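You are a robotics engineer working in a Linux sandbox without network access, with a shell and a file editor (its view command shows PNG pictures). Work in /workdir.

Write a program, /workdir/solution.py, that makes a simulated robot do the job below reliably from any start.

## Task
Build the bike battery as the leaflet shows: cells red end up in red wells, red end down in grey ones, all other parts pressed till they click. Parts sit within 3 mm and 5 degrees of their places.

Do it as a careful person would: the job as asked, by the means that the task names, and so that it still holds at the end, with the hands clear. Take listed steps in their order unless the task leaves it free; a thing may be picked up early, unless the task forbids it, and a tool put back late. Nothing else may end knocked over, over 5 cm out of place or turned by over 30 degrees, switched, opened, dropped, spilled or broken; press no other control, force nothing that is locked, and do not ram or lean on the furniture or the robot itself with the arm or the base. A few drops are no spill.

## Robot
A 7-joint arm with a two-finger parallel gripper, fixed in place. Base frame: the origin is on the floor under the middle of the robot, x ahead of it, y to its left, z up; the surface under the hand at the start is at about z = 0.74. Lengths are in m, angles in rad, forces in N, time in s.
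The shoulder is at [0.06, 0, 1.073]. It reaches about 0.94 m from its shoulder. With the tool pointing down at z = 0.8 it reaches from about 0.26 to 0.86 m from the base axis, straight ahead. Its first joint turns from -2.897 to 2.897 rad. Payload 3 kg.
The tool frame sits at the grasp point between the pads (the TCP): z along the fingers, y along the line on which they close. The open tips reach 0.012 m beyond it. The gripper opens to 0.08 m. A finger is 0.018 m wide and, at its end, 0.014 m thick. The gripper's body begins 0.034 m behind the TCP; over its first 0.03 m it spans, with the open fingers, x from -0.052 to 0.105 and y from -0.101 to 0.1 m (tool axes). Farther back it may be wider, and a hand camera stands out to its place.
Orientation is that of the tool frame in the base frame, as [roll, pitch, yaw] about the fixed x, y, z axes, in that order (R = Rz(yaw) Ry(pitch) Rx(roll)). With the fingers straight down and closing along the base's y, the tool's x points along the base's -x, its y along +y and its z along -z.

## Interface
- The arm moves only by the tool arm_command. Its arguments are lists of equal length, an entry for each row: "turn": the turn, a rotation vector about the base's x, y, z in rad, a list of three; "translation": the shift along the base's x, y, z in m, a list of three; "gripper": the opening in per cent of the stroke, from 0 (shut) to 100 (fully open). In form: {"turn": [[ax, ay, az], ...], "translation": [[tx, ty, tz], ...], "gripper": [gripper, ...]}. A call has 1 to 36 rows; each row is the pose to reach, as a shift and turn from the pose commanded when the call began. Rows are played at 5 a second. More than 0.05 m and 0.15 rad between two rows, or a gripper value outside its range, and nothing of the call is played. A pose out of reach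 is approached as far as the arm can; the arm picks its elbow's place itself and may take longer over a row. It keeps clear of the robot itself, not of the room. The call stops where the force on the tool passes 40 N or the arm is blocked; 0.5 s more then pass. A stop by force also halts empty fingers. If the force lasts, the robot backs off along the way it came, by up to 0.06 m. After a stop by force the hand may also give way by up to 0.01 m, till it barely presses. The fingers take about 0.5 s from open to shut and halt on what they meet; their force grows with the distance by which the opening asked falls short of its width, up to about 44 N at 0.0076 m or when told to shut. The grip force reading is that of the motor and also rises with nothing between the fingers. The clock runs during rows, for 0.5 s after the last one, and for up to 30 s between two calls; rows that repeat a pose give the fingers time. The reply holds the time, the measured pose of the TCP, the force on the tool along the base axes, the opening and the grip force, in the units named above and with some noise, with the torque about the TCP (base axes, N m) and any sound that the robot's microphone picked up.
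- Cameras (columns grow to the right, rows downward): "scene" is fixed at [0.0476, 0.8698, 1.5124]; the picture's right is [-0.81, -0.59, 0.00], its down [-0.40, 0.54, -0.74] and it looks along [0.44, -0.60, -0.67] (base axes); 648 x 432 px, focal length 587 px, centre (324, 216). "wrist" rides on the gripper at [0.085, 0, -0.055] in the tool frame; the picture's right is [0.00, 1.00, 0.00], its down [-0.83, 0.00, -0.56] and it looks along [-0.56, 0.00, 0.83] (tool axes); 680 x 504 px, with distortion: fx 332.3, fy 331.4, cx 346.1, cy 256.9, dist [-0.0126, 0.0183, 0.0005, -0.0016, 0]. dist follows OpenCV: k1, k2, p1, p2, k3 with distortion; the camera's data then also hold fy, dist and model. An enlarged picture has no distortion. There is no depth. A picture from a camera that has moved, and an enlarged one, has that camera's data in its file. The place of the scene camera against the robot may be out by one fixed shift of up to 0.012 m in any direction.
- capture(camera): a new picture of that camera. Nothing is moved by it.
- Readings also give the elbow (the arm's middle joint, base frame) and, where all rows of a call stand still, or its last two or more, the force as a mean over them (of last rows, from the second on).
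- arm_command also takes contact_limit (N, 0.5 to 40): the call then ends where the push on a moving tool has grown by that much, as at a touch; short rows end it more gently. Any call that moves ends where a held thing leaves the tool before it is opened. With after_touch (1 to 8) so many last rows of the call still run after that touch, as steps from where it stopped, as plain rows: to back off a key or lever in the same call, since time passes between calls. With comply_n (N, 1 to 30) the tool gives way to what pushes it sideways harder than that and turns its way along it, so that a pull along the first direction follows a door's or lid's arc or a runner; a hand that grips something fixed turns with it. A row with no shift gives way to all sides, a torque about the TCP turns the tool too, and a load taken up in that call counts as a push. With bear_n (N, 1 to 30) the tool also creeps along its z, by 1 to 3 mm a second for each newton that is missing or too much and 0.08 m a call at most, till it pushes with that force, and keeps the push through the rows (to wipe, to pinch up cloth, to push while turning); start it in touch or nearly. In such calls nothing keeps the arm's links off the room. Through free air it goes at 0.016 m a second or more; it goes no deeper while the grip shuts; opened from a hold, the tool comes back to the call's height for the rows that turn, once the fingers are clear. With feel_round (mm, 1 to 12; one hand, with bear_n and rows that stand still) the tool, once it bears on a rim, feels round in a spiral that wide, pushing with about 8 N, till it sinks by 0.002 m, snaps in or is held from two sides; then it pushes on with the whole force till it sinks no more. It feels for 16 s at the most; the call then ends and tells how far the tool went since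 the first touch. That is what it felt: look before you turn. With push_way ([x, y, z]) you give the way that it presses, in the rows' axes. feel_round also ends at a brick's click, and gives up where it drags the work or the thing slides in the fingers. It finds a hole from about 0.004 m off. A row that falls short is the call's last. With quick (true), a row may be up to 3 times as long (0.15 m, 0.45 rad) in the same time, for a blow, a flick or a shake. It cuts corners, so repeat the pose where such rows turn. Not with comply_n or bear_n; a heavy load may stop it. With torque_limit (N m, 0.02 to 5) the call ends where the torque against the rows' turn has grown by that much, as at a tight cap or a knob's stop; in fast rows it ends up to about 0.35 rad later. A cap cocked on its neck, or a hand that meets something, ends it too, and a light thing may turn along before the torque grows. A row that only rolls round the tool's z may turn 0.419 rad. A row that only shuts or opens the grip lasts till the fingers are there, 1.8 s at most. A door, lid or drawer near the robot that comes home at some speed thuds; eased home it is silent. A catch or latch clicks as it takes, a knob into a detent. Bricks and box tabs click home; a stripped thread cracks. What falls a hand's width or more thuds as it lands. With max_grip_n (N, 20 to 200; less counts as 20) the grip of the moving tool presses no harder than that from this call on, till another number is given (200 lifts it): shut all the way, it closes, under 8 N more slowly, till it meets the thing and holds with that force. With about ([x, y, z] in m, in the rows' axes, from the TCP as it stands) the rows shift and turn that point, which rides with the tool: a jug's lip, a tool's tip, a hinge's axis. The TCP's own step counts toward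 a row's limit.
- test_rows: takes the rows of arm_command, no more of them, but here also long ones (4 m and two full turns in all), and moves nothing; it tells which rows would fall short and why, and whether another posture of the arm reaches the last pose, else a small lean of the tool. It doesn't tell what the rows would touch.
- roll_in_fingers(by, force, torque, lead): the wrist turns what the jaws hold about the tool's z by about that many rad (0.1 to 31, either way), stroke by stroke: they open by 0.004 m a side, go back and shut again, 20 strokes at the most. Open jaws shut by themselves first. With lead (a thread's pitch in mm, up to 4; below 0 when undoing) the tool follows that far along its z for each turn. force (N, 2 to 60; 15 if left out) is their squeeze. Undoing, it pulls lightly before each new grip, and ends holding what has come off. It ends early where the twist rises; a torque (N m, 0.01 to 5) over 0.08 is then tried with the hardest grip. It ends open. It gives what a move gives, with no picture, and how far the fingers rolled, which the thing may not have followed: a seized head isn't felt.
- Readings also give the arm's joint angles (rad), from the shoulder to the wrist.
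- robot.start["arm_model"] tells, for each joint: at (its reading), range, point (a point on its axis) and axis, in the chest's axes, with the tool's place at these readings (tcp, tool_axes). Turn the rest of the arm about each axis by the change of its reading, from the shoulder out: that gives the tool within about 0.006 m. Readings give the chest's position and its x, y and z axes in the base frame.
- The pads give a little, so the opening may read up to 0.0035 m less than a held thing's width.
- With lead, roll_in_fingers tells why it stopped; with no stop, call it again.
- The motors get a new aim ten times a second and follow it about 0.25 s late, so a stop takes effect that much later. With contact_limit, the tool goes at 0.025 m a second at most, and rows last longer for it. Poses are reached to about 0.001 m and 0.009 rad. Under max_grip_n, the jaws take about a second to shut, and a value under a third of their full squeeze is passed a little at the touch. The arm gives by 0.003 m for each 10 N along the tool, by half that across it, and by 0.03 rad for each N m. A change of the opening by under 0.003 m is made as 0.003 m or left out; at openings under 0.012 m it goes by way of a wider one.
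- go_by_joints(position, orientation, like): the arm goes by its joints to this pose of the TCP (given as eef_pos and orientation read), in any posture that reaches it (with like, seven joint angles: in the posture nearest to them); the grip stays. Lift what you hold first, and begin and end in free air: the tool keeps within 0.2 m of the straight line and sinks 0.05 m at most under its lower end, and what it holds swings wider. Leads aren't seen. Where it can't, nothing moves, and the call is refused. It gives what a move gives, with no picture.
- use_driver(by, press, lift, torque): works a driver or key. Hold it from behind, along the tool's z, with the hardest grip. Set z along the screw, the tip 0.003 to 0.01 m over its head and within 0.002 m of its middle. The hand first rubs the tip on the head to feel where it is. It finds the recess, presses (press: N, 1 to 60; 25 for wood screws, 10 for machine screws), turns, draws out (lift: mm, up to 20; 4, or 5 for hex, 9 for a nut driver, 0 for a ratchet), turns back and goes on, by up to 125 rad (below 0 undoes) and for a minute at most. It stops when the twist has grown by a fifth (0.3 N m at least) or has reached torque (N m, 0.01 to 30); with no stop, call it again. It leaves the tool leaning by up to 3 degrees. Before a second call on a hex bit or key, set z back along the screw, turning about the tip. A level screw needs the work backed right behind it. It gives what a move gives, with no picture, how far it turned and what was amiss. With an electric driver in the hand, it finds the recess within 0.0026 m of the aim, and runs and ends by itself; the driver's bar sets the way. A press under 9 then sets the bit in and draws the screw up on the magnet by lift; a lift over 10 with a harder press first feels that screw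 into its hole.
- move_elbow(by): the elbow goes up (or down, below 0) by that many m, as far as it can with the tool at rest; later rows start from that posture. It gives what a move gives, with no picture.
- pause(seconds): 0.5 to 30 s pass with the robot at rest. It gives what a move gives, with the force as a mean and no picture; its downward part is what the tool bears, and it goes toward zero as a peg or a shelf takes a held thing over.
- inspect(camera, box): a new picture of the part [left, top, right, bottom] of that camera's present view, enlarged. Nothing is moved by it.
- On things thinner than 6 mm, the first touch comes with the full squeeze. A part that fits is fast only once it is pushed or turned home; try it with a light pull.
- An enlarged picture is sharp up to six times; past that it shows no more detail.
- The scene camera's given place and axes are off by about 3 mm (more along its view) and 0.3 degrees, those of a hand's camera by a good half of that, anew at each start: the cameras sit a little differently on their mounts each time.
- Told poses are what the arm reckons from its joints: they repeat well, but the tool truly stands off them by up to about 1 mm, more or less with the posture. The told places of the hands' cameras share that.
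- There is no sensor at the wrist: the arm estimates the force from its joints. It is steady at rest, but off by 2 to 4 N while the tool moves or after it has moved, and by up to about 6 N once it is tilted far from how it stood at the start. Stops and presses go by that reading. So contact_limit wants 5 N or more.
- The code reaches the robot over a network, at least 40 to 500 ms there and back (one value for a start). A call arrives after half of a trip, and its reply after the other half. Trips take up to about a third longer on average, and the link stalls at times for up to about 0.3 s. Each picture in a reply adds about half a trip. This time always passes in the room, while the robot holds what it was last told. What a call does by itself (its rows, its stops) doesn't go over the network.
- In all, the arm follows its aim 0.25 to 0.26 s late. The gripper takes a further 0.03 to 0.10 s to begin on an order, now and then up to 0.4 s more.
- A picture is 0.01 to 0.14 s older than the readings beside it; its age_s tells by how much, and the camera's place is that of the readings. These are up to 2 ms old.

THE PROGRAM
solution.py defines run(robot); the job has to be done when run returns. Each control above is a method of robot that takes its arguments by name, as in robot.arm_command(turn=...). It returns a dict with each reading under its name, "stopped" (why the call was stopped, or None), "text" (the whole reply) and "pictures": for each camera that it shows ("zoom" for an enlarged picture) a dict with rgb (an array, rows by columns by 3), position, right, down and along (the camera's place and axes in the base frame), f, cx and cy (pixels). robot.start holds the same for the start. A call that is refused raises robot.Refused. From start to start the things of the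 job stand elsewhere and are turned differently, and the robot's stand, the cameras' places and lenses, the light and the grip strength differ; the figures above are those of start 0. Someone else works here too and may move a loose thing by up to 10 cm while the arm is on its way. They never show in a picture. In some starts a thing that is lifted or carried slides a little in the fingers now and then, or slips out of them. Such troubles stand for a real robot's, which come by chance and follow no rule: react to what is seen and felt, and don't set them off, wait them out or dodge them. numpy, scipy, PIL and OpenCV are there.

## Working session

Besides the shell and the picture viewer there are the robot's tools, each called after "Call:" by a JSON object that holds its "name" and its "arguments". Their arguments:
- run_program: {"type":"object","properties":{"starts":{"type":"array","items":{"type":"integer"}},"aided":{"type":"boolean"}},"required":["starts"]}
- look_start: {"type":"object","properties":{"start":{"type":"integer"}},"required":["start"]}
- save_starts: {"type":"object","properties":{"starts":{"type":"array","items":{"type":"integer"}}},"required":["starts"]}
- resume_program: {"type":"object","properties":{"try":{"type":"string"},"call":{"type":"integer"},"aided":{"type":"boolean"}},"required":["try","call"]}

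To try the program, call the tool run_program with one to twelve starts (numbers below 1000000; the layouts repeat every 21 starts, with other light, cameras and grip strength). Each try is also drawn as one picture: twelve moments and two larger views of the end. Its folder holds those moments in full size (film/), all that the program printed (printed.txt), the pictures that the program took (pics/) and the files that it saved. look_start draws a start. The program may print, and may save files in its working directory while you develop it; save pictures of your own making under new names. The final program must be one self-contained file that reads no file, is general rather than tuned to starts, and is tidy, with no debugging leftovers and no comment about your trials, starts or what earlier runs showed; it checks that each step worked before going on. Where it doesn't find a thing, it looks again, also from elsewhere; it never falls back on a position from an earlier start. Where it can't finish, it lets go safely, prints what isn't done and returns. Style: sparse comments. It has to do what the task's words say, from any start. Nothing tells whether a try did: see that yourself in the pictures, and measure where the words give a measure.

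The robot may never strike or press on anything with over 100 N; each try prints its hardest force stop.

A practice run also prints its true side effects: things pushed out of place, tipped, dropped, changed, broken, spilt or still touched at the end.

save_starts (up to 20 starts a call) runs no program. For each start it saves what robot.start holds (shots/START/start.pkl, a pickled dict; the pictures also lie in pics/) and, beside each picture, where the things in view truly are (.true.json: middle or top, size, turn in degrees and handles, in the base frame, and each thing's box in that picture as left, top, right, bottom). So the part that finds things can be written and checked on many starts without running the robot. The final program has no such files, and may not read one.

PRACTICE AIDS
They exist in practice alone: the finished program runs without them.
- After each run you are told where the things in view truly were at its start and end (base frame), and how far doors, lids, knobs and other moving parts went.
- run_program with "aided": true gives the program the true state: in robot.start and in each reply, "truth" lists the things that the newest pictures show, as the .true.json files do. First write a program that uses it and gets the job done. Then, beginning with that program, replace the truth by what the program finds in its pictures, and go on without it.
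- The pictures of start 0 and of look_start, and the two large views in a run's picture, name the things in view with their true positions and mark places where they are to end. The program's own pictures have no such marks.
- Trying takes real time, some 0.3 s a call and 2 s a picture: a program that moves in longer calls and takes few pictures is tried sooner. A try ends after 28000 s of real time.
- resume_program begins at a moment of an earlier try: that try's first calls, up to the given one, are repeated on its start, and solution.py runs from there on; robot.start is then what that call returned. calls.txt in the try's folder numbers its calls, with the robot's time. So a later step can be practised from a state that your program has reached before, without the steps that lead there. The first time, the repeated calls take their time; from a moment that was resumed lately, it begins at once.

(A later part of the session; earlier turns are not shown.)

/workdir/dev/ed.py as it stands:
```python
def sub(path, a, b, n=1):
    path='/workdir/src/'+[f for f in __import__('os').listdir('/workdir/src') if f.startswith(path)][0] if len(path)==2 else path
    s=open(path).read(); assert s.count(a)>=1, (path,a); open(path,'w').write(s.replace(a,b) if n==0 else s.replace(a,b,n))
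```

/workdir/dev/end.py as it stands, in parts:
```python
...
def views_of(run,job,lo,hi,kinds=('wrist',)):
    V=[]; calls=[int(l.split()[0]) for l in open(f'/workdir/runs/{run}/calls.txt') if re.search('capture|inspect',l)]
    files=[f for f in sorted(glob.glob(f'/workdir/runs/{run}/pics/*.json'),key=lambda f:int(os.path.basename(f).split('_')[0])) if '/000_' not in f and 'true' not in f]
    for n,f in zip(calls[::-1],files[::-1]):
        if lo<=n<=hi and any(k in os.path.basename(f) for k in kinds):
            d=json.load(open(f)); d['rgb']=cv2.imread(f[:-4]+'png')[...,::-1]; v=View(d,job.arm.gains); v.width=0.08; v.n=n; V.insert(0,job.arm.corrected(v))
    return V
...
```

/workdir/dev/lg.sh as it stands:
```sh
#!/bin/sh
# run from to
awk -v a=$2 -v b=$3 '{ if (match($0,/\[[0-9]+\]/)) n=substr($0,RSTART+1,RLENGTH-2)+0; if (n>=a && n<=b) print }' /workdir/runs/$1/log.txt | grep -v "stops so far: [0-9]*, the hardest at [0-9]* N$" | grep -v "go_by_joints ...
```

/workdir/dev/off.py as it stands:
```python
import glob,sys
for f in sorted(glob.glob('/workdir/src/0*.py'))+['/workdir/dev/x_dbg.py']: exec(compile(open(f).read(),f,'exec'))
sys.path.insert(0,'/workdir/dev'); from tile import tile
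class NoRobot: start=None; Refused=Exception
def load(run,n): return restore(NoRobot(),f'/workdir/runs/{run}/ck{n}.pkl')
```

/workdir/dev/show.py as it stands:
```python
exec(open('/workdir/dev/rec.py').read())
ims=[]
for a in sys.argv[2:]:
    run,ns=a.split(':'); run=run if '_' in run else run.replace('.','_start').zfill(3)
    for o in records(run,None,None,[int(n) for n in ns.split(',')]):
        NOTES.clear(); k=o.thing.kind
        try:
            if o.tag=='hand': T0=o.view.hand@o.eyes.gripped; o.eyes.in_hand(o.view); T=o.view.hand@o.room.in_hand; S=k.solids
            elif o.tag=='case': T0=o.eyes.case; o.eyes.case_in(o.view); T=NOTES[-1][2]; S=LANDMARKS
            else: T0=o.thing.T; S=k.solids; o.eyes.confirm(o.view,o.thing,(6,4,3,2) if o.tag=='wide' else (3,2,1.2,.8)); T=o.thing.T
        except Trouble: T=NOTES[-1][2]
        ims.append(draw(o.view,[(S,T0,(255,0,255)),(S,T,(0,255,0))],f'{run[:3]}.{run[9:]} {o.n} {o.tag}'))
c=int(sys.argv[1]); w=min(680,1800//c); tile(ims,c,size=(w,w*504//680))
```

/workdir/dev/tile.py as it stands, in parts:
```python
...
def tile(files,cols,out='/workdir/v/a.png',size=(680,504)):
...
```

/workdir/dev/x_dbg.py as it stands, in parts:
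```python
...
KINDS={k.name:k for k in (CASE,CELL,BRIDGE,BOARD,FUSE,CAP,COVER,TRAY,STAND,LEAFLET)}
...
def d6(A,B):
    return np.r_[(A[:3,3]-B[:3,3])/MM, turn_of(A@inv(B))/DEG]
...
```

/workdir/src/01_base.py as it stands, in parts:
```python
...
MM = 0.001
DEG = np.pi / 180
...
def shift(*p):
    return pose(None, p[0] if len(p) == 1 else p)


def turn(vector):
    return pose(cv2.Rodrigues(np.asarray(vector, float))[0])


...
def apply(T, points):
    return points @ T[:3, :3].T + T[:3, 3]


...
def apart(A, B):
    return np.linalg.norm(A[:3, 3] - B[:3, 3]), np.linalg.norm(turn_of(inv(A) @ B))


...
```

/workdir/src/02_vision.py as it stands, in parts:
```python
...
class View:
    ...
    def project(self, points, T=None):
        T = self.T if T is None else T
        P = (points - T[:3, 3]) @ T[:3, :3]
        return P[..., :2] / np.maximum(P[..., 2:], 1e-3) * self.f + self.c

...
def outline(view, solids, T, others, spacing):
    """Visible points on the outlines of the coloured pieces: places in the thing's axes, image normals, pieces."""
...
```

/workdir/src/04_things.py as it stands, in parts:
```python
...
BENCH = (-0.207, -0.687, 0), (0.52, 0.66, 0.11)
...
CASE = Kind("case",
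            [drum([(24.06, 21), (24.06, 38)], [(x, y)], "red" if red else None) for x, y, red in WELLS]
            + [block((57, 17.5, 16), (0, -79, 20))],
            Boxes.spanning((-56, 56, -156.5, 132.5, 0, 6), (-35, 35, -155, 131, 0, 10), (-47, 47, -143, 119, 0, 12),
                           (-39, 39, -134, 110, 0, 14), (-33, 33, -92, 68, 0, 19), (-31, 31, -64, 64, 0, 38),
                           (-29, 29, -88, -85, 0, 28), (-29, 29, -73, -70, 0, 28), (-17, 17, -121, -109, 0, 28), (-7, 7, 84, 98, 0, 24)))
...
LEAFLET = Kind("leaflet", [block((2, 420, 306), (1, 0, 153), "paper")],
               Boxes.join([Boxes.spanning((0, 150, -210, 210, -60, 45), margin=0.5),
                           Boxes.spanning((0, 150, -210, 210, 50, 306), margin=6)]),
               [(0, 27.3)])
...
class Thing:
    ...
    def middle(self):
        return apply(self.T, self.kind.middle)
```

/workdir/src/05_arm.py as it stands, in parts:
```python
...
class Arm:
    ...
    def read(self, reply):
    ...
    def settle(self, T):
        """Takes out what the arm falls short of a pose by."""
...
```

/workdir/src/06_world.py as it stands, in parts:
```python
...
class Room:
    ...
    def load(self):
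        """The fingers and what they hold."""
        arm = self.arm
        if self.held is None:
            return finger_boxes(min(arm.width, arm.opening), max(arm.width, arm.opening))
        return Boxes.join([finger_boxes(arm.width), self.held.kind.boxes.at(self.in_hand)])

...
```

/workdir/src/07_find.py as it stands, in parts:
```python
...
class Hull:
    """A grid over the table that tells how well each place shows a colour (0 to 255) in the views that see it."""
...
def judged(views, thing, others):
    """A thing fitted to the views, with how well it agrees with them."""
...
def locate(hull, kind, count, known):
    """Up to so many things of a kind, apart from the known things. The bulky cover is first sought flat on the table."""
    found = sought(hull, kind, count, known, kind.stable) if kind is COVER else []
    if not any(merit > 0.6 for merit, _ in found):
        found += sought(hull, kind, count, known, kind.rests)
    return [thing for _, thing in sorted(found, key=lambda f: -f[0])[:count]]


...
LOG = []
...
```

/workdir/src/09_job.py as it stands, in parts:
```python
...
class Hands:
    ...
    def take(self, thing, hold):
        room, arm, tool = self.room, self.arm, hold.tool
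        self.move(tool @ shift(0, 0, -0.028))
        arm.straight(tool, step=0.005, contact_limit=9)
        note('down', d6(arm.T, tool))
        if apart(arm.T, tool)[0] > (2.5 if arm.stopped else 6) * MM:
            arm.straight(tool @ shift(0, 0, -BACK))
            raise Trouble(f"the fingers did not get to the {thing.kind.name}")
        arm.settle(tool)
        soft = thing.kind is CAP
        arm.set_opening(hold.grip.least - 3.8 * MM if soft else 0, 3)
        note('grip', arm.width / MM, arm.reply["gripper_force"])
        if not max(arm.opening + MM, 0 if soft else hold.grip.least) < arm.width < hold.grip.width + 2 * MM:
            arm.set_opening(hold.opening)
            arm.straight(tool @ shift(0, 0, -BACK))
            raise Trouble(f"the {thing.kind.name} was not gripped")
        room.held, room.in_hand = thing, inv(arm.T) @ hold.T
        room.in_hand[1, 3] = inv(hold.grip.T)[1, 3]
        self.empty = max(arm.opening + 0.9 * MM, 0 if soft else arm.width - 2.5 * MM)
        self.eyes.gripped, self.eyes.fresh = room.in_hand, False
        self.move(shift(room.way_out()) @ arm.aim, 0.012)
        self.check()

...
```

```bash
cd /workdir && for s in 84 85 86 87 88 89 90; do echo -n "$s: "; grep -c "heard: snap" runs/046_start$s/log.txt; done; grep -nE "PLAN|Setback" runs/046_start85/log.txt | cut -c1-150 | head -60
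```

```text
84: 9
85: 9
86: 9
87: 9
88: 9
89: 9
90: 9
11:[43] t=66 PLAN a cell, red end up 0.0 w18 t0o8>t0o8 home=True from [-80.19  27.82  32.5 ]
17:Setback: the cell slipped out of the fingers.
21:[73] t=140 PLAN a cell, red end up 0.0 w18 t0o8>t0o8 home=True from [-152.25  202.4    32.5 ]
32:[93] t=197 PLAN a cell, red end up 0.0 w18 t0o8>t0o8 home=True from [ 42.02 232.29  36.5 ]
44:[112] t=224 PLAN a cell, red end up 0.1 w18 t0o8>t0o8 home=True from [ 13.04 457.65  32.5 ]
55:[133] t=252 PLAN a cell, red end up 0.6 w18 t20o8>t20o8 home=True from [ 90.09 468.98  32.5 ]
61:Setback: the cell slipped out of the fingers.
68:[166] t=302 PLAN a cell, red end up 0.6 w18 t20o8>t20o8 home=True from [ 89.81 473.49  32.5 ]
80:[188] t=363 PLAN a cell, red end up 3.1 w18 t30o8>t60o8 home=True from [-114.12    7.73    9.15]
102:[212] t=401 PLAN a cell, red end down 1.2 w18 t0o8>t0o3 home=True from [ 41.65 184.19  36.5 ]
118:[233] t=428 PLAN a cell, red end down 1.2 w18 t0o8>t0o3 home=True from [ -5.27 233.18  36.5 ]
131:[254] t=457 PLAN a cell, red end down 1.2 w18 t0o8>t0o3 home=True from [ 43.63 280.22  36.5 ]
144:[275] t=484 PLAN a cell, red end down 1.2 w18 t0o8>t0o3 home=True from [ -3.47 329.07  36.5 ]
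157:[296] t=512 PLAN a cell, red end down 1.2 w18 t0o8>t0o3 home=True from [ 44.52 328.26  36.5 ]
169:Setback: the arm was stopped on its way (stopped in row 14: the held thing left the tool; the commanded pose is now the measured one).
173:[332] t=564 PLAN a bridge 4.8 w18 t15o8>t15o8 home=False from [180.19 -63.98   0.  ]
181:[347] t=618 PLAN a cell, red end down 8.6 w65 t15o5>t0o8 home=False from [215.75   4.66   9.15]
189:Setback: the fingers did not get to the cell.
190:[374] t=673 PLAN a cell, red end down 8.4 w65 t15o5>t0o8 home=False from [215.81   4.33   9.15]
198:Setback: the fingers did not get to the cell.
199:[401] t=745 PLAN a cell, red end down 11.0 w65 t15o8>t0o8 home=False from [215.82   4.31   9.15]
207:Setback: the fingers did not get to the cell.
208:[428] t=818 PLAN a cell, red end down 19.9 w65 t15o8>t0o8 home=False from [215.93   4.3    9.15]
220:[447] t=874 PLAN a cell, red end down 2.5 w18 t45o8>t45o5 home=True from [143.99  63.25   9.15]
222:Setback: the cell is not where it was.
229:[472] t=914 PLAN a cell, red end down 7.4 w65 t0o8>t15o8 home=False from [156.89  63.14   9.15]
238:[488] t=968 PLAN a cell, red end down 2.3 w18 t45o8>t45o5 home=True from [142.9   38.6    9.15]
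254:[512] t=1000 PLAN a bridge 0.1 w12 t0o8>t0o8 home=True from [-124.91 -106.43    0.  ]
260:Setback: the bridge is not where it was.
264:[539] t=1043 PLAN a bridge 0.2 w12 t0o8>t0o8 home=True from [-131.58 -176.18    0.  ]
285:[567] t=1113 PLAN a bridge 0.0 w12 t0o8>t0o8 home=True from [ 142.76 -262.39    0.  ]
304:[593] t=1149 PLAN a bridge 0.7 w12 t15o8>t15o8 home=True from [ 214.76 -275.92    0.  ]
323:[621] t=1184 PLAN a bridge 0.0 w12 t0o8>t0o8 home=True from [ -98.56 -337.87    0.  ]
343:[650] t=1222 PLAN a bridge 0.0 w12 t0o8>t0o8 home=True from [ -64.89 -472.95    0.  ]
351:Setback: the arm was stopped on its way (stopped in row 4: the held thing left the tool; the commanded pose is now the measured one).
352:[678] t=1268 PLAN a bridge 0.0 w12 t0o8>t0o8 home=True from [ -57.79 -468.53    0.  ]
363:Setback: the arm was stopped on its way (stopped in row 7: the held thing left the tool; the commanded pose is now the measured one).
364:[712] t=1352 PLAN a bridge 0.1 w12 t0o8>t0o8 home=True from [  -6.06 -418.6     0.  ]
386:[743] t=1424 PLAN the control board 2.3 w50 t0o8>t0o8 home=True from [  42.66 -268.08    8.  ]
401:[766] t=1455 PLAN the fuse 1.9 w29 t23o8>t67o8 home=True from [ 184.83 -457.31    4.5 ]
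422:[795] t=1491 PLAN the socket cap 1.2 w20 t23o8>t23o8 home=True from [ 249.89 -344.39    0.  ]
445:[828] t=1540 PLAN the cover 10.8 w3 t35o8>t35o8 home=False from [154.84 368.39  36.3 ]
459:[849] t=1584 PLAN the cover 4.7 w70 t30o5>t60o5 home=False from [194.69 192.18  36.3 ]
473:[870] t=1623 PLAN the cover 0.0 w12 t0o8>t0o8 home=True from [167.69 262.92   0.  ]
```

```bash
cd /workdir && export OMP_NUM_THREADS=1 OPENBLAS_NUM_THREADS=1 && ./dev/lg.sh 046_start85 347 490 170; python dev/show.py 3 046.85:349,351,376,378,403,405 2>&1 | tail -3
```

```text
[347] t=618 PLAN a cell, red end down 8.6 w65 t15o5>t0o8 home=False from [215.75   4.66   9.15]
  [351] wide cell moved [-0.18 -0.14 -0.05 -0.    0.   -0.08] share 0.97 like 0.95
  [353] close cell moved [ 0.27  0.12  0.25 -0.   -0.   -0.01] share 0.90 like 0.94
    [355] {'contact_limit': 9} at [211.97   5.64  21.07] F [0.8 1.2 2.8] w 74.8 | stopped in row 6: touch
  [355] down [-0.75  0.09  6.09  0.4  -0.13  0.05]
Setback: the fingers did not get to the cell.
[374] t=673 PLAN a cell, red end down 8.4 w65 t15o5>t0o8 home=False from [215.81   4.33   9.15]
  [378] wide cell moved [-0.11  0.22 -0.04 -0.   -0.    0.  ] share 0.96 like 0.95
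  [380] close cell moved [-0.11 -0.07  0.14  0.    0.   -0.03] share 0.86 like 0.94
    [382] {'contact_limit': 9} at [212.27   5.54  19.37] F [-1.4  2.   3. ] w 74.8 | stopped in row 6: touch
  [382] down [-0.19  0.15  4.48  0.48 -0.45  0.37]
Setback: the fingers did not get to the cell.
[401] t=745 PLAN a cell, red end down 11.0 w65 t15o8>t0o8 home=False from [215.82   4.31   9.15]
  [405] wide cell moved [ 0.    0.16 -0.03 -0.    0.    0.08] share 0.97 like 0.92
  [407] close cell moved [-0.25  0.13  0.29 -0.    0.   -0.21] share 0.77 like 0.92
    [409] {'contact_limit': 9} at [212.17   5.84  19.17] F [-1.5  0.   1.9] w 79.8 | stopped in row 6: touch
  [409] down [-0.28  0.33  4.13  0.31 -0.04  0.38]
Setback: the fingers did not get to the cell.
[428] t=818 PLAN a cell, red end down 19.9 w65 t15o8>t0o8 home=False from [215.93   4.3    9.15]
  [432] wide cell moved [-0.1   0.12 -0.01  0.   -0.    0.15] share 0.97 like 0.93
  [434] close cell moved [-0.37  0.16  0.16 -0.   -0.    0.12] share 0.88 like 0.94
  [436] down [-0.17  0.26  2.64  0.25 -0.26  0.09]
  [439] grip 64.10000000000001 40.5
  [441] search 0.69 0.88 [-1.33 -0.38  1.28  0.13 -2.1  -0.06]
  [441] hand moved [-0.03 -0.07  0.04 -0.01 -0.01  0.01] share 0.69 like 0.89
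  [443] hand moved [-0.11 -0.11  0.15 -0.02 -0.02  0.02] share 0.82 like 0.89
    [445] {'contact_limit': 5} at [143.88  63.35  17.57] F [0.2 2.8 1.6] w 64.1 | stopped in row 9: touch
[447] t=874 PLAN a cell, red end down 2.5 w18 t45o8>t45o5 home=True from [143.99  63.25   9.15]
  [449] wide cell moved [ 2.21 -0.32  0.01  0.    0.   -1.63] share 0.23 like 0.38
Setback: the cell is not where it was.
[472] t=914 PLAN a cell, red end down 7.4 w65 t0o8>t15o8 home=False from [156.89  63.14   9.15]
  [475] wide cell moved [ 0.3  -0.09  0.01  0.   -0.   -0.03] share 0.98 like 0.97
  [477] close cell moved [-0.37  0.11  0.11  0.   -0.   -0.06] share 0.95 like 1.00
  [479] down [0.11 0.07 0.16 0.21 0.11 0.11]
  [480] grip 64.39999999999999 41.1
  [482] search 0.71 0.77 [-0.97 -0.51  1.05  0.07 -0.27 -0.  ]
  [482] hand moved [ 0.06 -0.27  0.2  -0.05  0.02  0.03] share 0.71 like 1.00
  [484] hand moved [ 0.05 -0.27  0.16 -0.06  0.02  0.02] share 0.92 like 0.98
    [486] {'contact_limit': 5} at [141.38  38.85  15.87] F [ 3.3  1.5 -0.1] w 64.4 | stopped in row 9: touch
[488] t=968 PLAN a cell, red end down 2.3 w18 t45o8>t45o5 home=True from [142.9   38.6    9.15]
```

View /workdir/v/a.png

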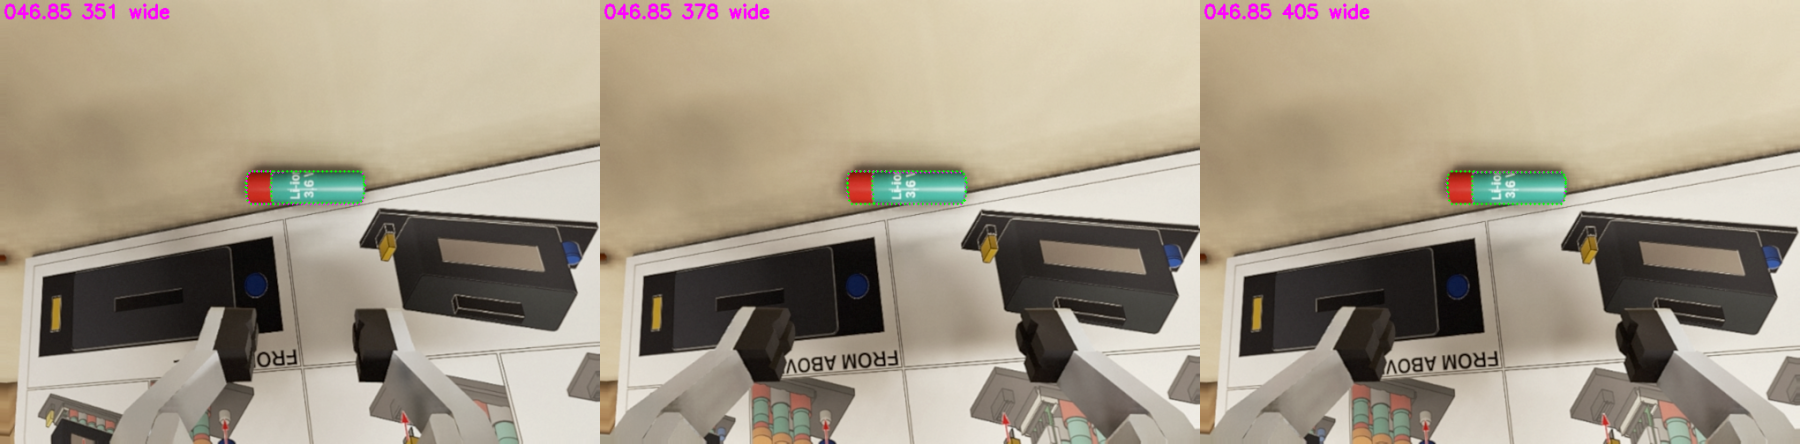

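```bash
cd /workdir && for f in runs/0[2-4]*/log.txt; do grep -B1 "fingers did not get" $f | grep down | sed "s|^|$(echo $f | cut -d/ -f2) |"; done | cut -c1-110; echo; cat runs/0[3-4]*/log.txt | grep Setback | sed 's/(.*//' | sort | uniq -c | sort -rn
```

```text
023_start22   [423] down [ 0.72 -0.38 14.08  0.23  0.09  0.08]
023_start22   [452] down [ 0.07  0.21 14.02 -0.29  0.09  0.11]
023_start22   [477] down [ 0.62 -0.22 14.3   0.11 -0.09  0.35]
023_start22   [506] down [ 0.07 -9.98 19.07  0.08  0.18 -0.08]
023_start22   [535] down [  0.04 -10.59  18.59   0.08   0.08  -0.05]
023_start22   [563] down [ 0.31 -9.91 19.03  0.02  0.18 -0.22]
023_start24   [649] down [-6.09 -0.96 16.79  0.13  0.07 -0.2 ]
031_start32   [770] down [ 6.11 -0.99 17.83  0.24 -0.49 -0.39]
035_start51   [523] down [ 0.19  0.58  2.66  0.15 -0.    0.14]
035_start51   [551] down [ 0.06  0.3   2.52 -0.06  0.07  0.1 ]
035_start51   [579] down [0.   0.29 2.55 0.02 0.06 0.01]
039_start72   [492] down [-0.13  1.3   2.82 -0.03  0.01 -0.13]
039_start72   [553] down [ 0.22  1.38  2.69  0.13 -0.01  0.17]
039_start76   [465] down [-12.8   -1.28  36.91   0.31  -0.26  -0.19]
046_start85   [355] down [-0.75  0.09  6.09  0.4  -0.13  0.05]
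046_start85   [382] down [-0.19  0.15  4.48  0.48 -0.45  0.37]
046_start85   [409] down [-0.28  0.33  4.13  0.31 -0.04  0.38]

    106 Setback: the arm was stopped on its way 
     21 Setback: the cell slipped out of the fingers.
      9 Setback: the control board was not gripped.
      8 Setback: the bridge is not where it was.
      8 Setback: no way was found to put a cell, red end down in its place.
      8 Setback: no clear way to a pose.
      7 Setback: the bridge was not gripped.
      6 Setback: no way was found to put the socket cap in its place.
      5 Setback: the fingers did not get to the socket cap.
      5 Setback: the bridge did not click.
      5 Setback: something has been moved.
      4 Setback: the fingers did not get to the bridge.
      3 Setback: the fuse slipped out of the fingers.
      3 Setback: the fuse is not where it was.
      3 Setback: the fingers did not get to the fuse.
      3 Setback: the fingers did not get to the cell.
      3 Setback: the bridge slipped out of the fingers.
      2 Setback: the socket cap is not where it was.
      2 Setback: the cover is not where it was.
      2 Setback: the control board did not click.
      2 Setback: the arm did not reach a pose.
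      1 Setback: the socket cap was not gripped.
      1 Setback: the fingers did not get to the cover.
      1 Setback: the fingers did not get to the control board.
      1 Setback: the cover was not gripped.
      1 Setback: the cover slipped out of the fingers.
      1 Setback: the cell was not gripped.
      1 Setback: the cell is not where it was.
      1 Setback: no way to a pose was found.
```

```bash
cd /workdir && export OMP_NUM_THREADS=1 OPENBLAS_NUM_THREADS=1 && python - <<'E'
exec(open('dev/ed.py').read())
sub('09','''        if apart(arm.T, tool)[0] > (2.5 if arm.stopped else 6) * MM:
''','''        short = apart(arm.T, tool)[0]
        if short > 6.5 * MM:
''')
sub('09','''        arm.settle(tool)
        soft =''','''        arm.settle(arm.T @ shift(0, 0, -MM) if arm.stopped and short > 2.5 * MM else tool)
        soft =''')
E
./dev/lg.sh 046_start90 517 680 170 | grep -v "press\|search"; python dev/show.py 2 046.90:602,654 2>&1 | tail -3
```

```text
  [517] review [0.9  0.89 0.86 0.89 0.88  nan 0.98 0.93  nan 0.92 0.69  nan  nan 1.   1.   0.46 0.93 0.9 ]
[517] t=761 PLAN the cover 10.0 w3 t35o8>t35o8 home=False from [131.55 199.24  36.3 ]
  [522] wide cover moved [ 0.11  0.01  0.09 -0.   -0.    0.33] share 1.00 like 0.90
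  [524] close cover moved [-0.04 -0.16  0.11 -0.    0.    0.01] share 0.98 like 0.93
  [526] down [ 0.14  0.12 -0.21 -0.09  0.06  0.17]
  [527] grip 3.0999999999999996 36.8
  [529] hand moved [ 0.24 -0.05  0.68  0.2  -0.25 -0.1 ] share 0.99 like 0.88
    [530] {} at [139.64 275.99 207.39] F [ 0.3 -0.9  0.3] w 0.0 | heard: thud stopped in row 6: the held thing left the tool; the commanded pose is now the measured one
  [530] way (0, np.False_, False)
Setback: the arm was stopped on its way (stopped in row 6: the held thing left the tool; the commanded pose is now the measured one).
[556] t=824 PLAN the cover 10.9 w3 t24o8>t35o8 home=False from [271.96 173.78  95.36]
  [562] wide cover moved [-0.27 -0.26  0.39  0.19 -0.03  0.2 ] share 0.89 like 0.91
  [564] close cover moved [ 0.22 -0.03  0.66  0.5  -0.5  -0.11] share 0.96 like 0.86
  [566] down [-0.13  0.44  0.64  0.16 -0.01 -0.06]
  [569] grip 3.0999999999999996 36.6
  [571] hand moved [ 0.36  0.07  0.6   0.13 -0.27 -0.04] share 0.93 like 0.89
  [573] hand moved [0. 0. 0. 0. 0. 0.] share 0.97 like 0.88
[573] t=878 PLAN again 8.8 w3 t35o8>t35o8 home=False from [243.1   98.39  36.3 ]
  [575] hand moved [ 0.   -0.    0.25  0.15 -0.03 -0.01] share 0.99 like 0.88
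    [577] {'contact_limit': 5} at [163.3   78.41  37.89] F [1.2 0.1 1.1] w 3.1 | stopped in row 9: touch
[579] t=895 PLAN the cover 4.9 w70 t15o5>t75o5 home=False from [243.09  97.46  36.3 ]
  [581] wide cover moved [-0.1  -0.54 -0.48  0.   -0.    0.03] share 0.90 like 0.86
  [583] close cover moved [-0.11  0.47  0.19  0.    0.   -0.1 ] share 0.89 like 0.88
  [585] down [-0.51  0.11 -0.35 -0.   -0.42  0.18]
  [588] grip 69.8 36.3
  [590] hand moved [-0.03 -0.06  0.5   0.18  0.03 -0.08] share 0.93 like 1.00
  [594] hand moved [ 0.32  0.16  0.46  0.09  0.08 -0.12] share 0.92 like 1.00
    [596] {'contact_limit': 5} at [211.51  61.13 104.89] F [ 0.7 -0.3  1. ] w 69.8 | stopped in row 7: touch
[598] t=928 PLAN the cover 0.0 w12 t0o8>t0o8 home=True from [211.88  61.06   0.  ]
  [602] wide cover moved [-0.97 -0.07  0.25  0.   -0.   -0.07] share 0.91 like 1.00
  [602] stranger False
Setback: something has been moved.
[649] t=1038 PLAN the cover 0.0 w12 t0o8>t0o8 home=True from [212.03  61.11   0.  ]
  [654] wide cover moved [-1.18 -0.25  0.36  0.    0.   -0.02] share 0.89 like 1.00
  [654] stranger True
  [656] close cover moved [ 0.94 -0.08  0.59  0.    0.   -0.1 ] share 0.98 like 1.00
  [658] down [-0.24 -0.02  0.34 -0.09 -0.11 -0.23]
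  [661] grip 11.7 36.9
  [663] hand moved [-0.34 -0.04 -0.01  0.01 -0.19  0.04] share 0.78 like 1.00
  [665] hand moved [-0.29 -0.04  0.08  0.01 -0.14  0.03] share 0.72 like 1.00
  [666] case [ 0.05  0.05 -0.01  0.    0.    0.01] share 1.00
    [670] {'contact_limit': 7} at [  0.76 -11.6  118.99] F [ 1.2 -1.  -1. ] w 11.7 | stopped in row 30: touch
  [670] touch [ 0.11  0.68  2.88 -0.02  0.13 -0.15] [ 1.2 -1.  -1. ]
    [675] {} at [  0.41 -11.67 117.29] F [-1.6 -2.1 17.7] w 11.7 | heard: snap
  [676] seated [-0.39 -0.12  1.18  0.23 -0.04  0.19] [0.9 2.1 0. ]
The battery is built.
```

View /workdir/v/a.png

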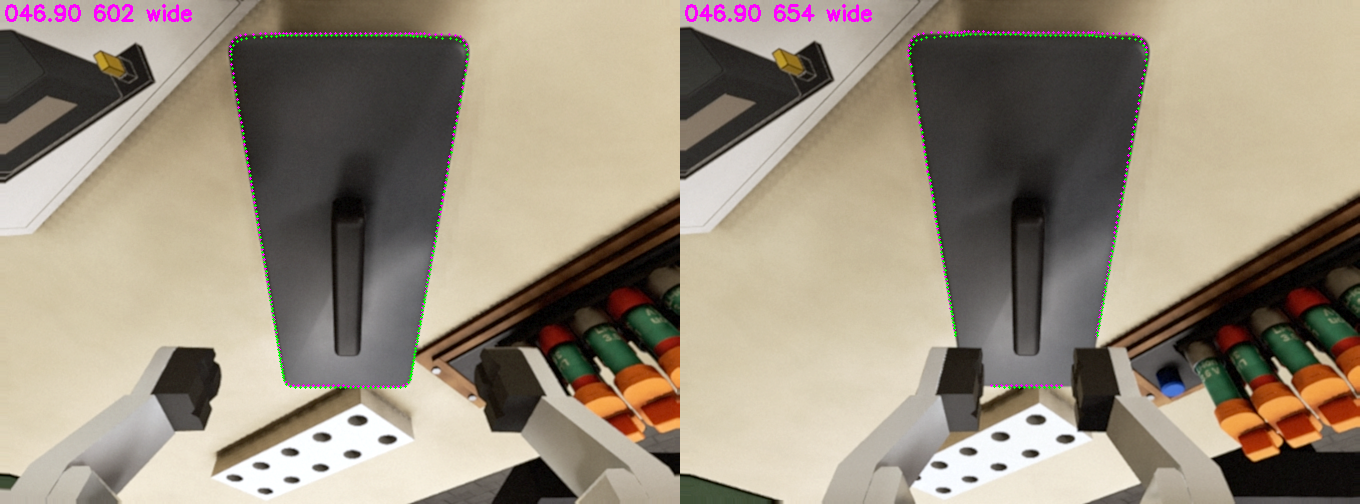

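```bash
cd /workdir && export OMP_NUM_THREADS=1 OPENBLAS_NUM_THREADS=1 && cat > dev/t7.py <<'E'
exec(open('/workdir/dev/end.py').read().split("if __name__")[0])
truth={84:(0.878,0.15,-95),85:(0.872,0.124,-91),86:(0.707,-0.488,-133),87:(0.929,0.067,-94),88:(0.85,0.167,-96),89:(0.875,-0.056,-76),90:(0.806,0.602,-54)}
for s,(x,y,a) in truth.items():
    run=f'046_start{s}'; last=None
    for n in sorted(int(re.findall(r'ck(\d+)',f)[0]) for f in glob.glob(f'/workdir/runs/{run}/ck*.pkl')):
        job=load(run,n); t=[t for t in job.room.things if t.kind is LEAFLET]
        if not t: print(s,n,'none'); continue
        t=t[0]
        if last is None or apart(last,t.T)[0]>0.0005:
            yaw=np.degrees(np.arctan2(t.T[1,1],t.T[0,1])); d=apply(turn(-Z*(a+90)*DEG),t.middle()-(x,y,0.873))/MM
            print(s,n,d.round(1),round((yaw-a)%180,1)); last=t.T
E
python dev/t7.py
```

```text
84 43 [-19.4   1.2   3.6] 179.9
85 43 [-24.1   2.5   3.3] 0.2
85 374 [-23.2   2.2   3.3] 0.1
85 401 [-22.    2.4   3.3] 180.0
85 428 [-21.4   2.4   3.3] 179.8
85 472 [-19.5   0.3   3.3] 179.6
86 44 [-20.    0.2   3.4] 179.5
87 43 [-20.1   0.2   3.8] 0.2
88 46 [-20.9   0.5   3.6] 179.8
88 435 [-20.4   0.8   3.6] 179.7
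89 43 [-23.9  -0.    3.9] 179.5
90 48 [-64.6  -0.9   3.5] 7.8
90 556 [-176.9  564.7    3.5] 99.1
90 649 [ -67.6 -654.9    3.5] 98.8
```

```bash
cd /workdir && export OMP_NUM_THREADS=1 OPENBLAS_NUM_THREADS=1 && ls runs/046_start90 | grep -v "^ck" ; cat > dev/t8.py <<'E'
exec(open('/workdir/dev/end.py').read().split("if __name__")[0])
ims=[]
for a in sys.argv[1:]:
    run,n,lo=a.split(':'); run=run.replace('.','_start'); n=int(n); job=load(run,n)
    V=views_of(run,job,int(lo),n); print(run,n,[v.n for v in V])
    V=V[:8] if int(lo)>0 else V[:9][1:]
    t=[t for t in job.room.things if t.kind is LEAFLET][0]
    for v in V:
        im=(v.rgb[...,::-1]*255).astype(np.uint8).copy()
        pts,_,_=outline(v,t.kind.solids,t.T,(),3)
        for q in v.project(apply(t.T,pts)):
            if np.abs(q).max()<5000: cv2.circle(im,tuple(np.int32(q)),3,(255,0,255),-1)
        ims.append(im)
tile(ims,4,size=(400,296))
E
python dev/t8.py 046.90:48:0 046.90:556:531
```

```text
calls.txt
film
film.png
fits.pkl
log.txt
pics
printed.txt
solution.py
ways.pkl
046_start90 48 [2, 27, 29, 31, 36, 39, 41, 43, 48]
046_start90 556 [535, 537, 539, 544, 547, 549, 551, 556]
```

View /workdir/v/a.png

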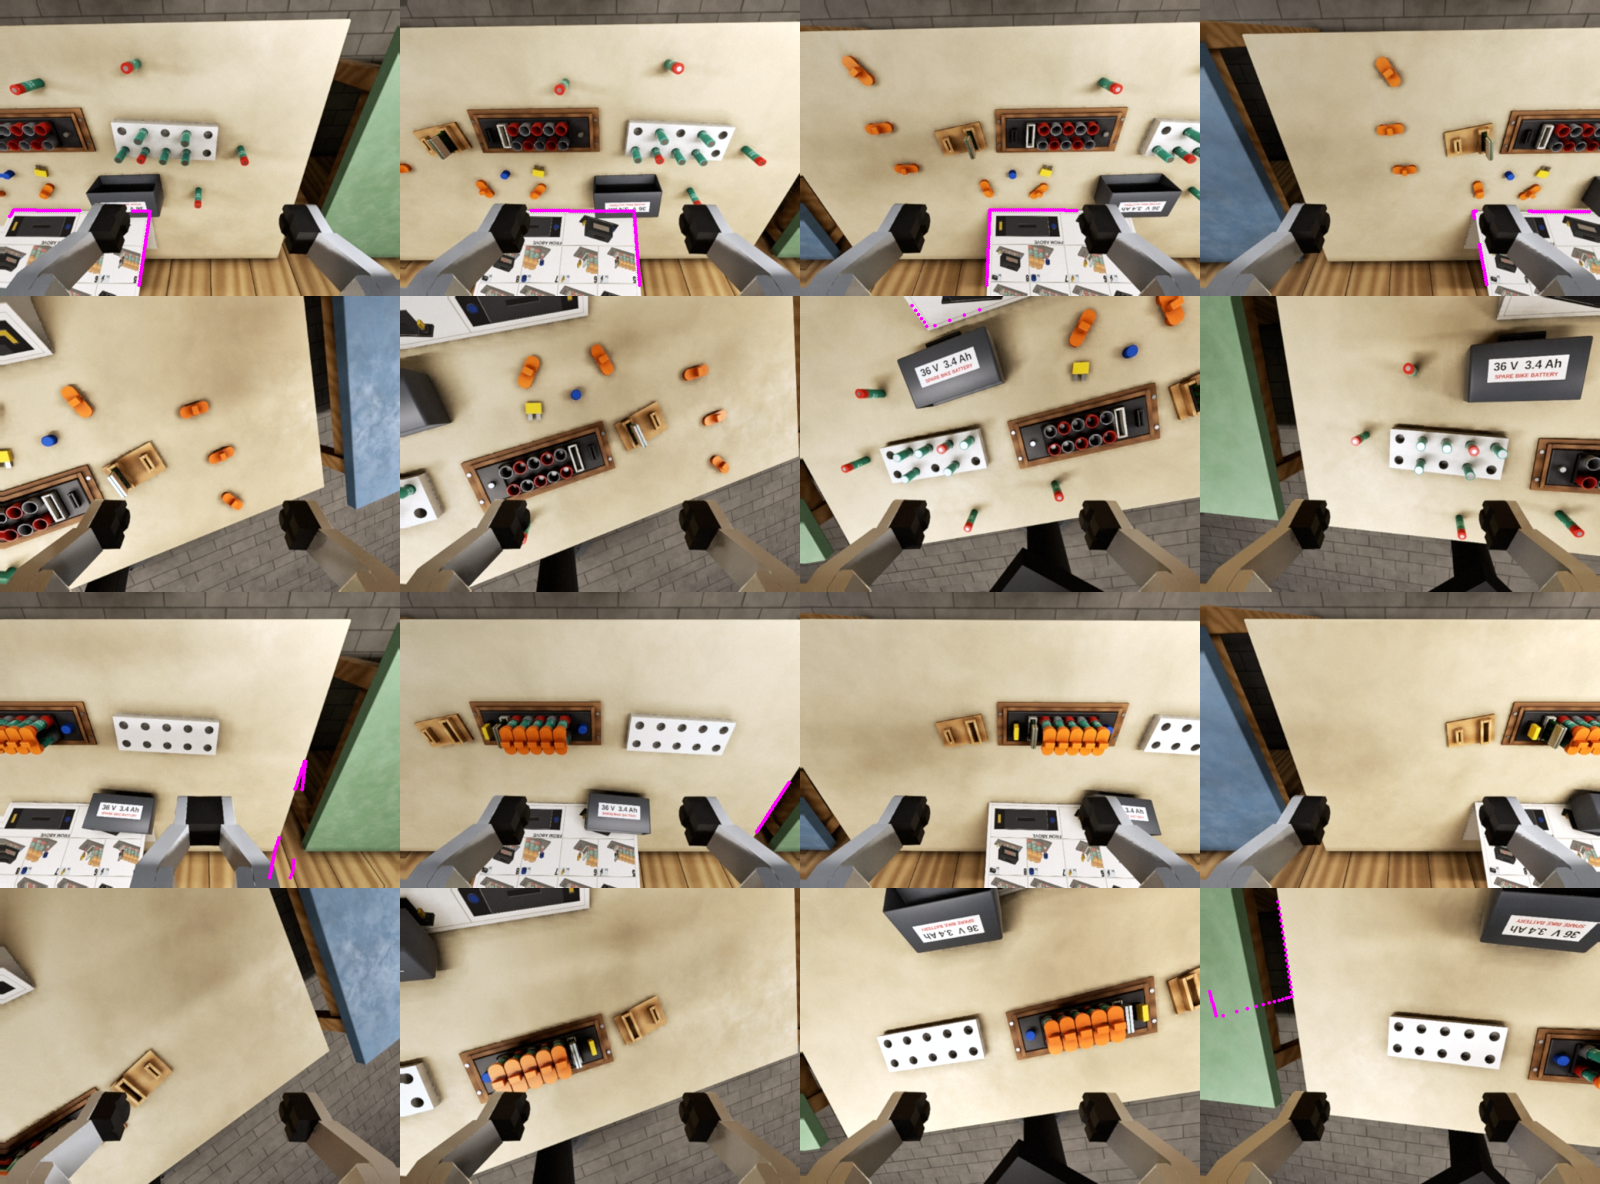

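View /workdir/runs/046_start90/film.png

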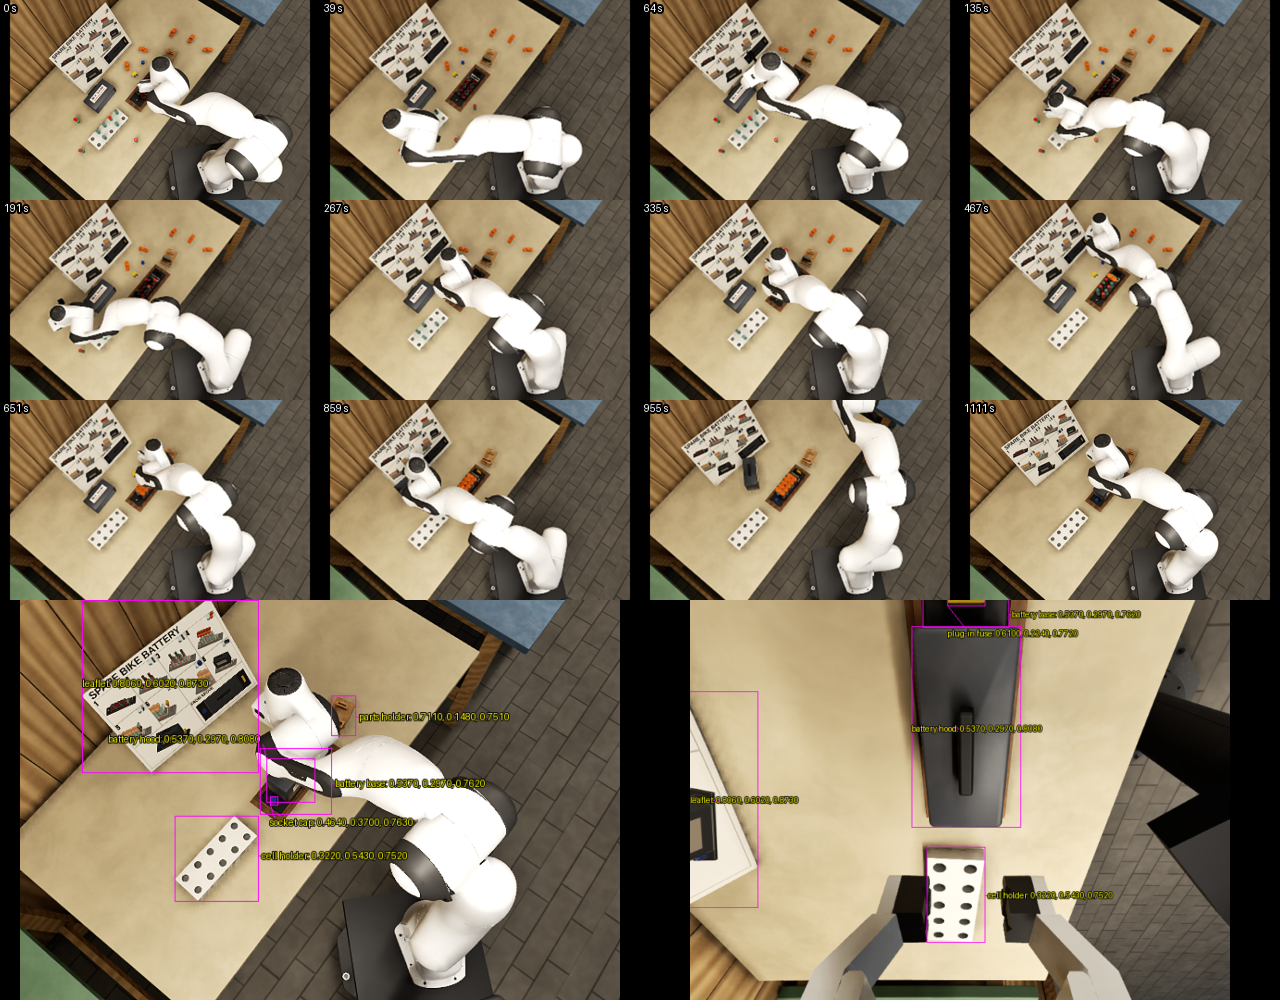

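```bash
cd /workdir && export OMP_NUM_THREADS=1 OPENBLAS_NUM_THREADS=1 && cat > dev/t9.py <<'E'
exec(open('/workdir/dev/end.py').read().split("if __name__")[0])
run='046_start90'; first=load(run,48); L0=[t for t in first.room.things if t.kind is LEAFLET][0]
for n,lo in ((556,531),(649,603)):
    job=load(run,n); V=views_of(run,job,lo,n); print([v.n for v in V])
    for VV in (V[:8],V) if len(V)>8 else (V,):
        hull=Hull(VV,job.eyes.case,*BENCH); known=[t for t in job.room.things if t.placed or t.kind is CASE]; LOG.clear()
        f=locate(hull,LEAFLET,1,known)
        for l in LOG: print('  ',f'{l[1]:.2f} {l[2]} {l[3]:.2f}',d6(l[4],L0.T))
        th=Thing(LEAFLET,L0.T); th.level=True; m,T=judged(VV,th,[]); print('  old pose',round(m,2),d6(T,L0.T))
E
python dev/t9.py
cat > dev/t10.py <<'E'
exec(open('/workdir/dev/end.py').read().split("if __name__")[0])
import pickle
cnt=0
for d in sorted(glob.glob('/workdir/runs/0[2-4]*')):
    run=os.path.basename(d); last={}
    for n in sorted(int(re.findall(r'ck(\d+)',f)[0]) for f in glob.glob(d+'/ck*.pkl')):
        st=pickle.load(open(f'{d}/ck{n}.pkl','rb'))
        for k in ('leaflet','tray','board stand'):
            T=[v['T'] for name,v in st['things'] if name==k]
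            if not T: print(run,n,k,'missing'); continue
            T=T[0]
            if k in last:
                far=np.linalg.norm(apply(T,KINDS[k].middle)-apply(last[k],KINDS[k].middle)); ang=np.degrees(apart(T,last[k])[1]); ang=ang if k=='leaflet' else min(ang,180-ang)
                cnt+=far>0
                if far>0.008 or ang>4: print(run,n,k,round(far/MM),round(ang))
            last[k]=T
print(cnt)
E
python dev/t10.py | head -70
```

```text
[535, 537, 539, 544, 547, 549, 551, 556]
   0.83 1 0.18 [-32.4    8.6    0.    -0.    -0.    12.84]
   0.68 3 0.25 [ 52.02 -53.01   0.     0.     0.    -0.39]
   0.60 2 0.14 [ 348.02 -696.07    0.      0.      0.     98.59]
   0.54 5 0.38 [-588.28  324.31    0.     -0.     -0.    -88.65]
   0.39 3 0.07 [ 268.65 -802.93    0.      0.      0.    104.26]
   0.36 1 0.01 [-416.52  165.32    0.      0.      0.    -87.88]
   0.35 1 0.00 [ 350.96 -615.32    0.      0.      0.    -29.79]
  old pose 0.53 [ 0.75  1.    0.    0.    0.   -0.3 ]
[606, 608, 610, 615, 618, 620, 622, 627, 631, 633, 638, 640, 643, 645, 647, 649]
   0.72 3 0.30 [ 61.86 -48.39   0.     0.    -0.    46.91]
   0.60 2 0.14 [ 347.54 -696.27    0.     -0.     -0.     98.55]
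   0.57 3 0.05 [-722.77  260.68    0.     -0.     -0.   -104.36]
   0.50 2 0.03 [-352.     76.18    0.      0.     -0.    177.72]
   0.41 2 0.04 [-542.94  409.5     0.      0.     -0.    -75.43]
   0.39 2 0.08 [ 267.77 -802.57    0.     -0.      0.    104.45]
   0.34 2 0.09 [ 474.71 -666.03    0.      0.      0.    117.71]
  old pose 0.53 [30.32 35.73  0.    0.    0.   -7.67]
   0.71 4 0.20 [ 9.4  66.31  0.    0.    0.   -7.7 ]
   0.59 1 0.38 [ 483.36 -532.12    0.     -0.     -0.     91.06]
   0.59 3 0.34 [-627.48  284.64    0.     -0.      0.    -88.71]
   0.38 1 0.01 [ 264.15 -773.94    0.      0.      0.    149.72]
   0.30 1 0.01 [-420.62  161.5     0.      0.      0.    -86.07]
  old pose 0.55 [30.69 36.13  0.    0.    0.   -7.65]
031_start30 679 board stand 13 1
035_start65 336 leaflet 35 0
039_start74 795 board stand 23 89
042_start78 802 leaflet 22 4
042_start80 784 board stand 8 2
046_start90 556 leaflet 577 89
046_start90 649 leaflet 1224 180
866
```

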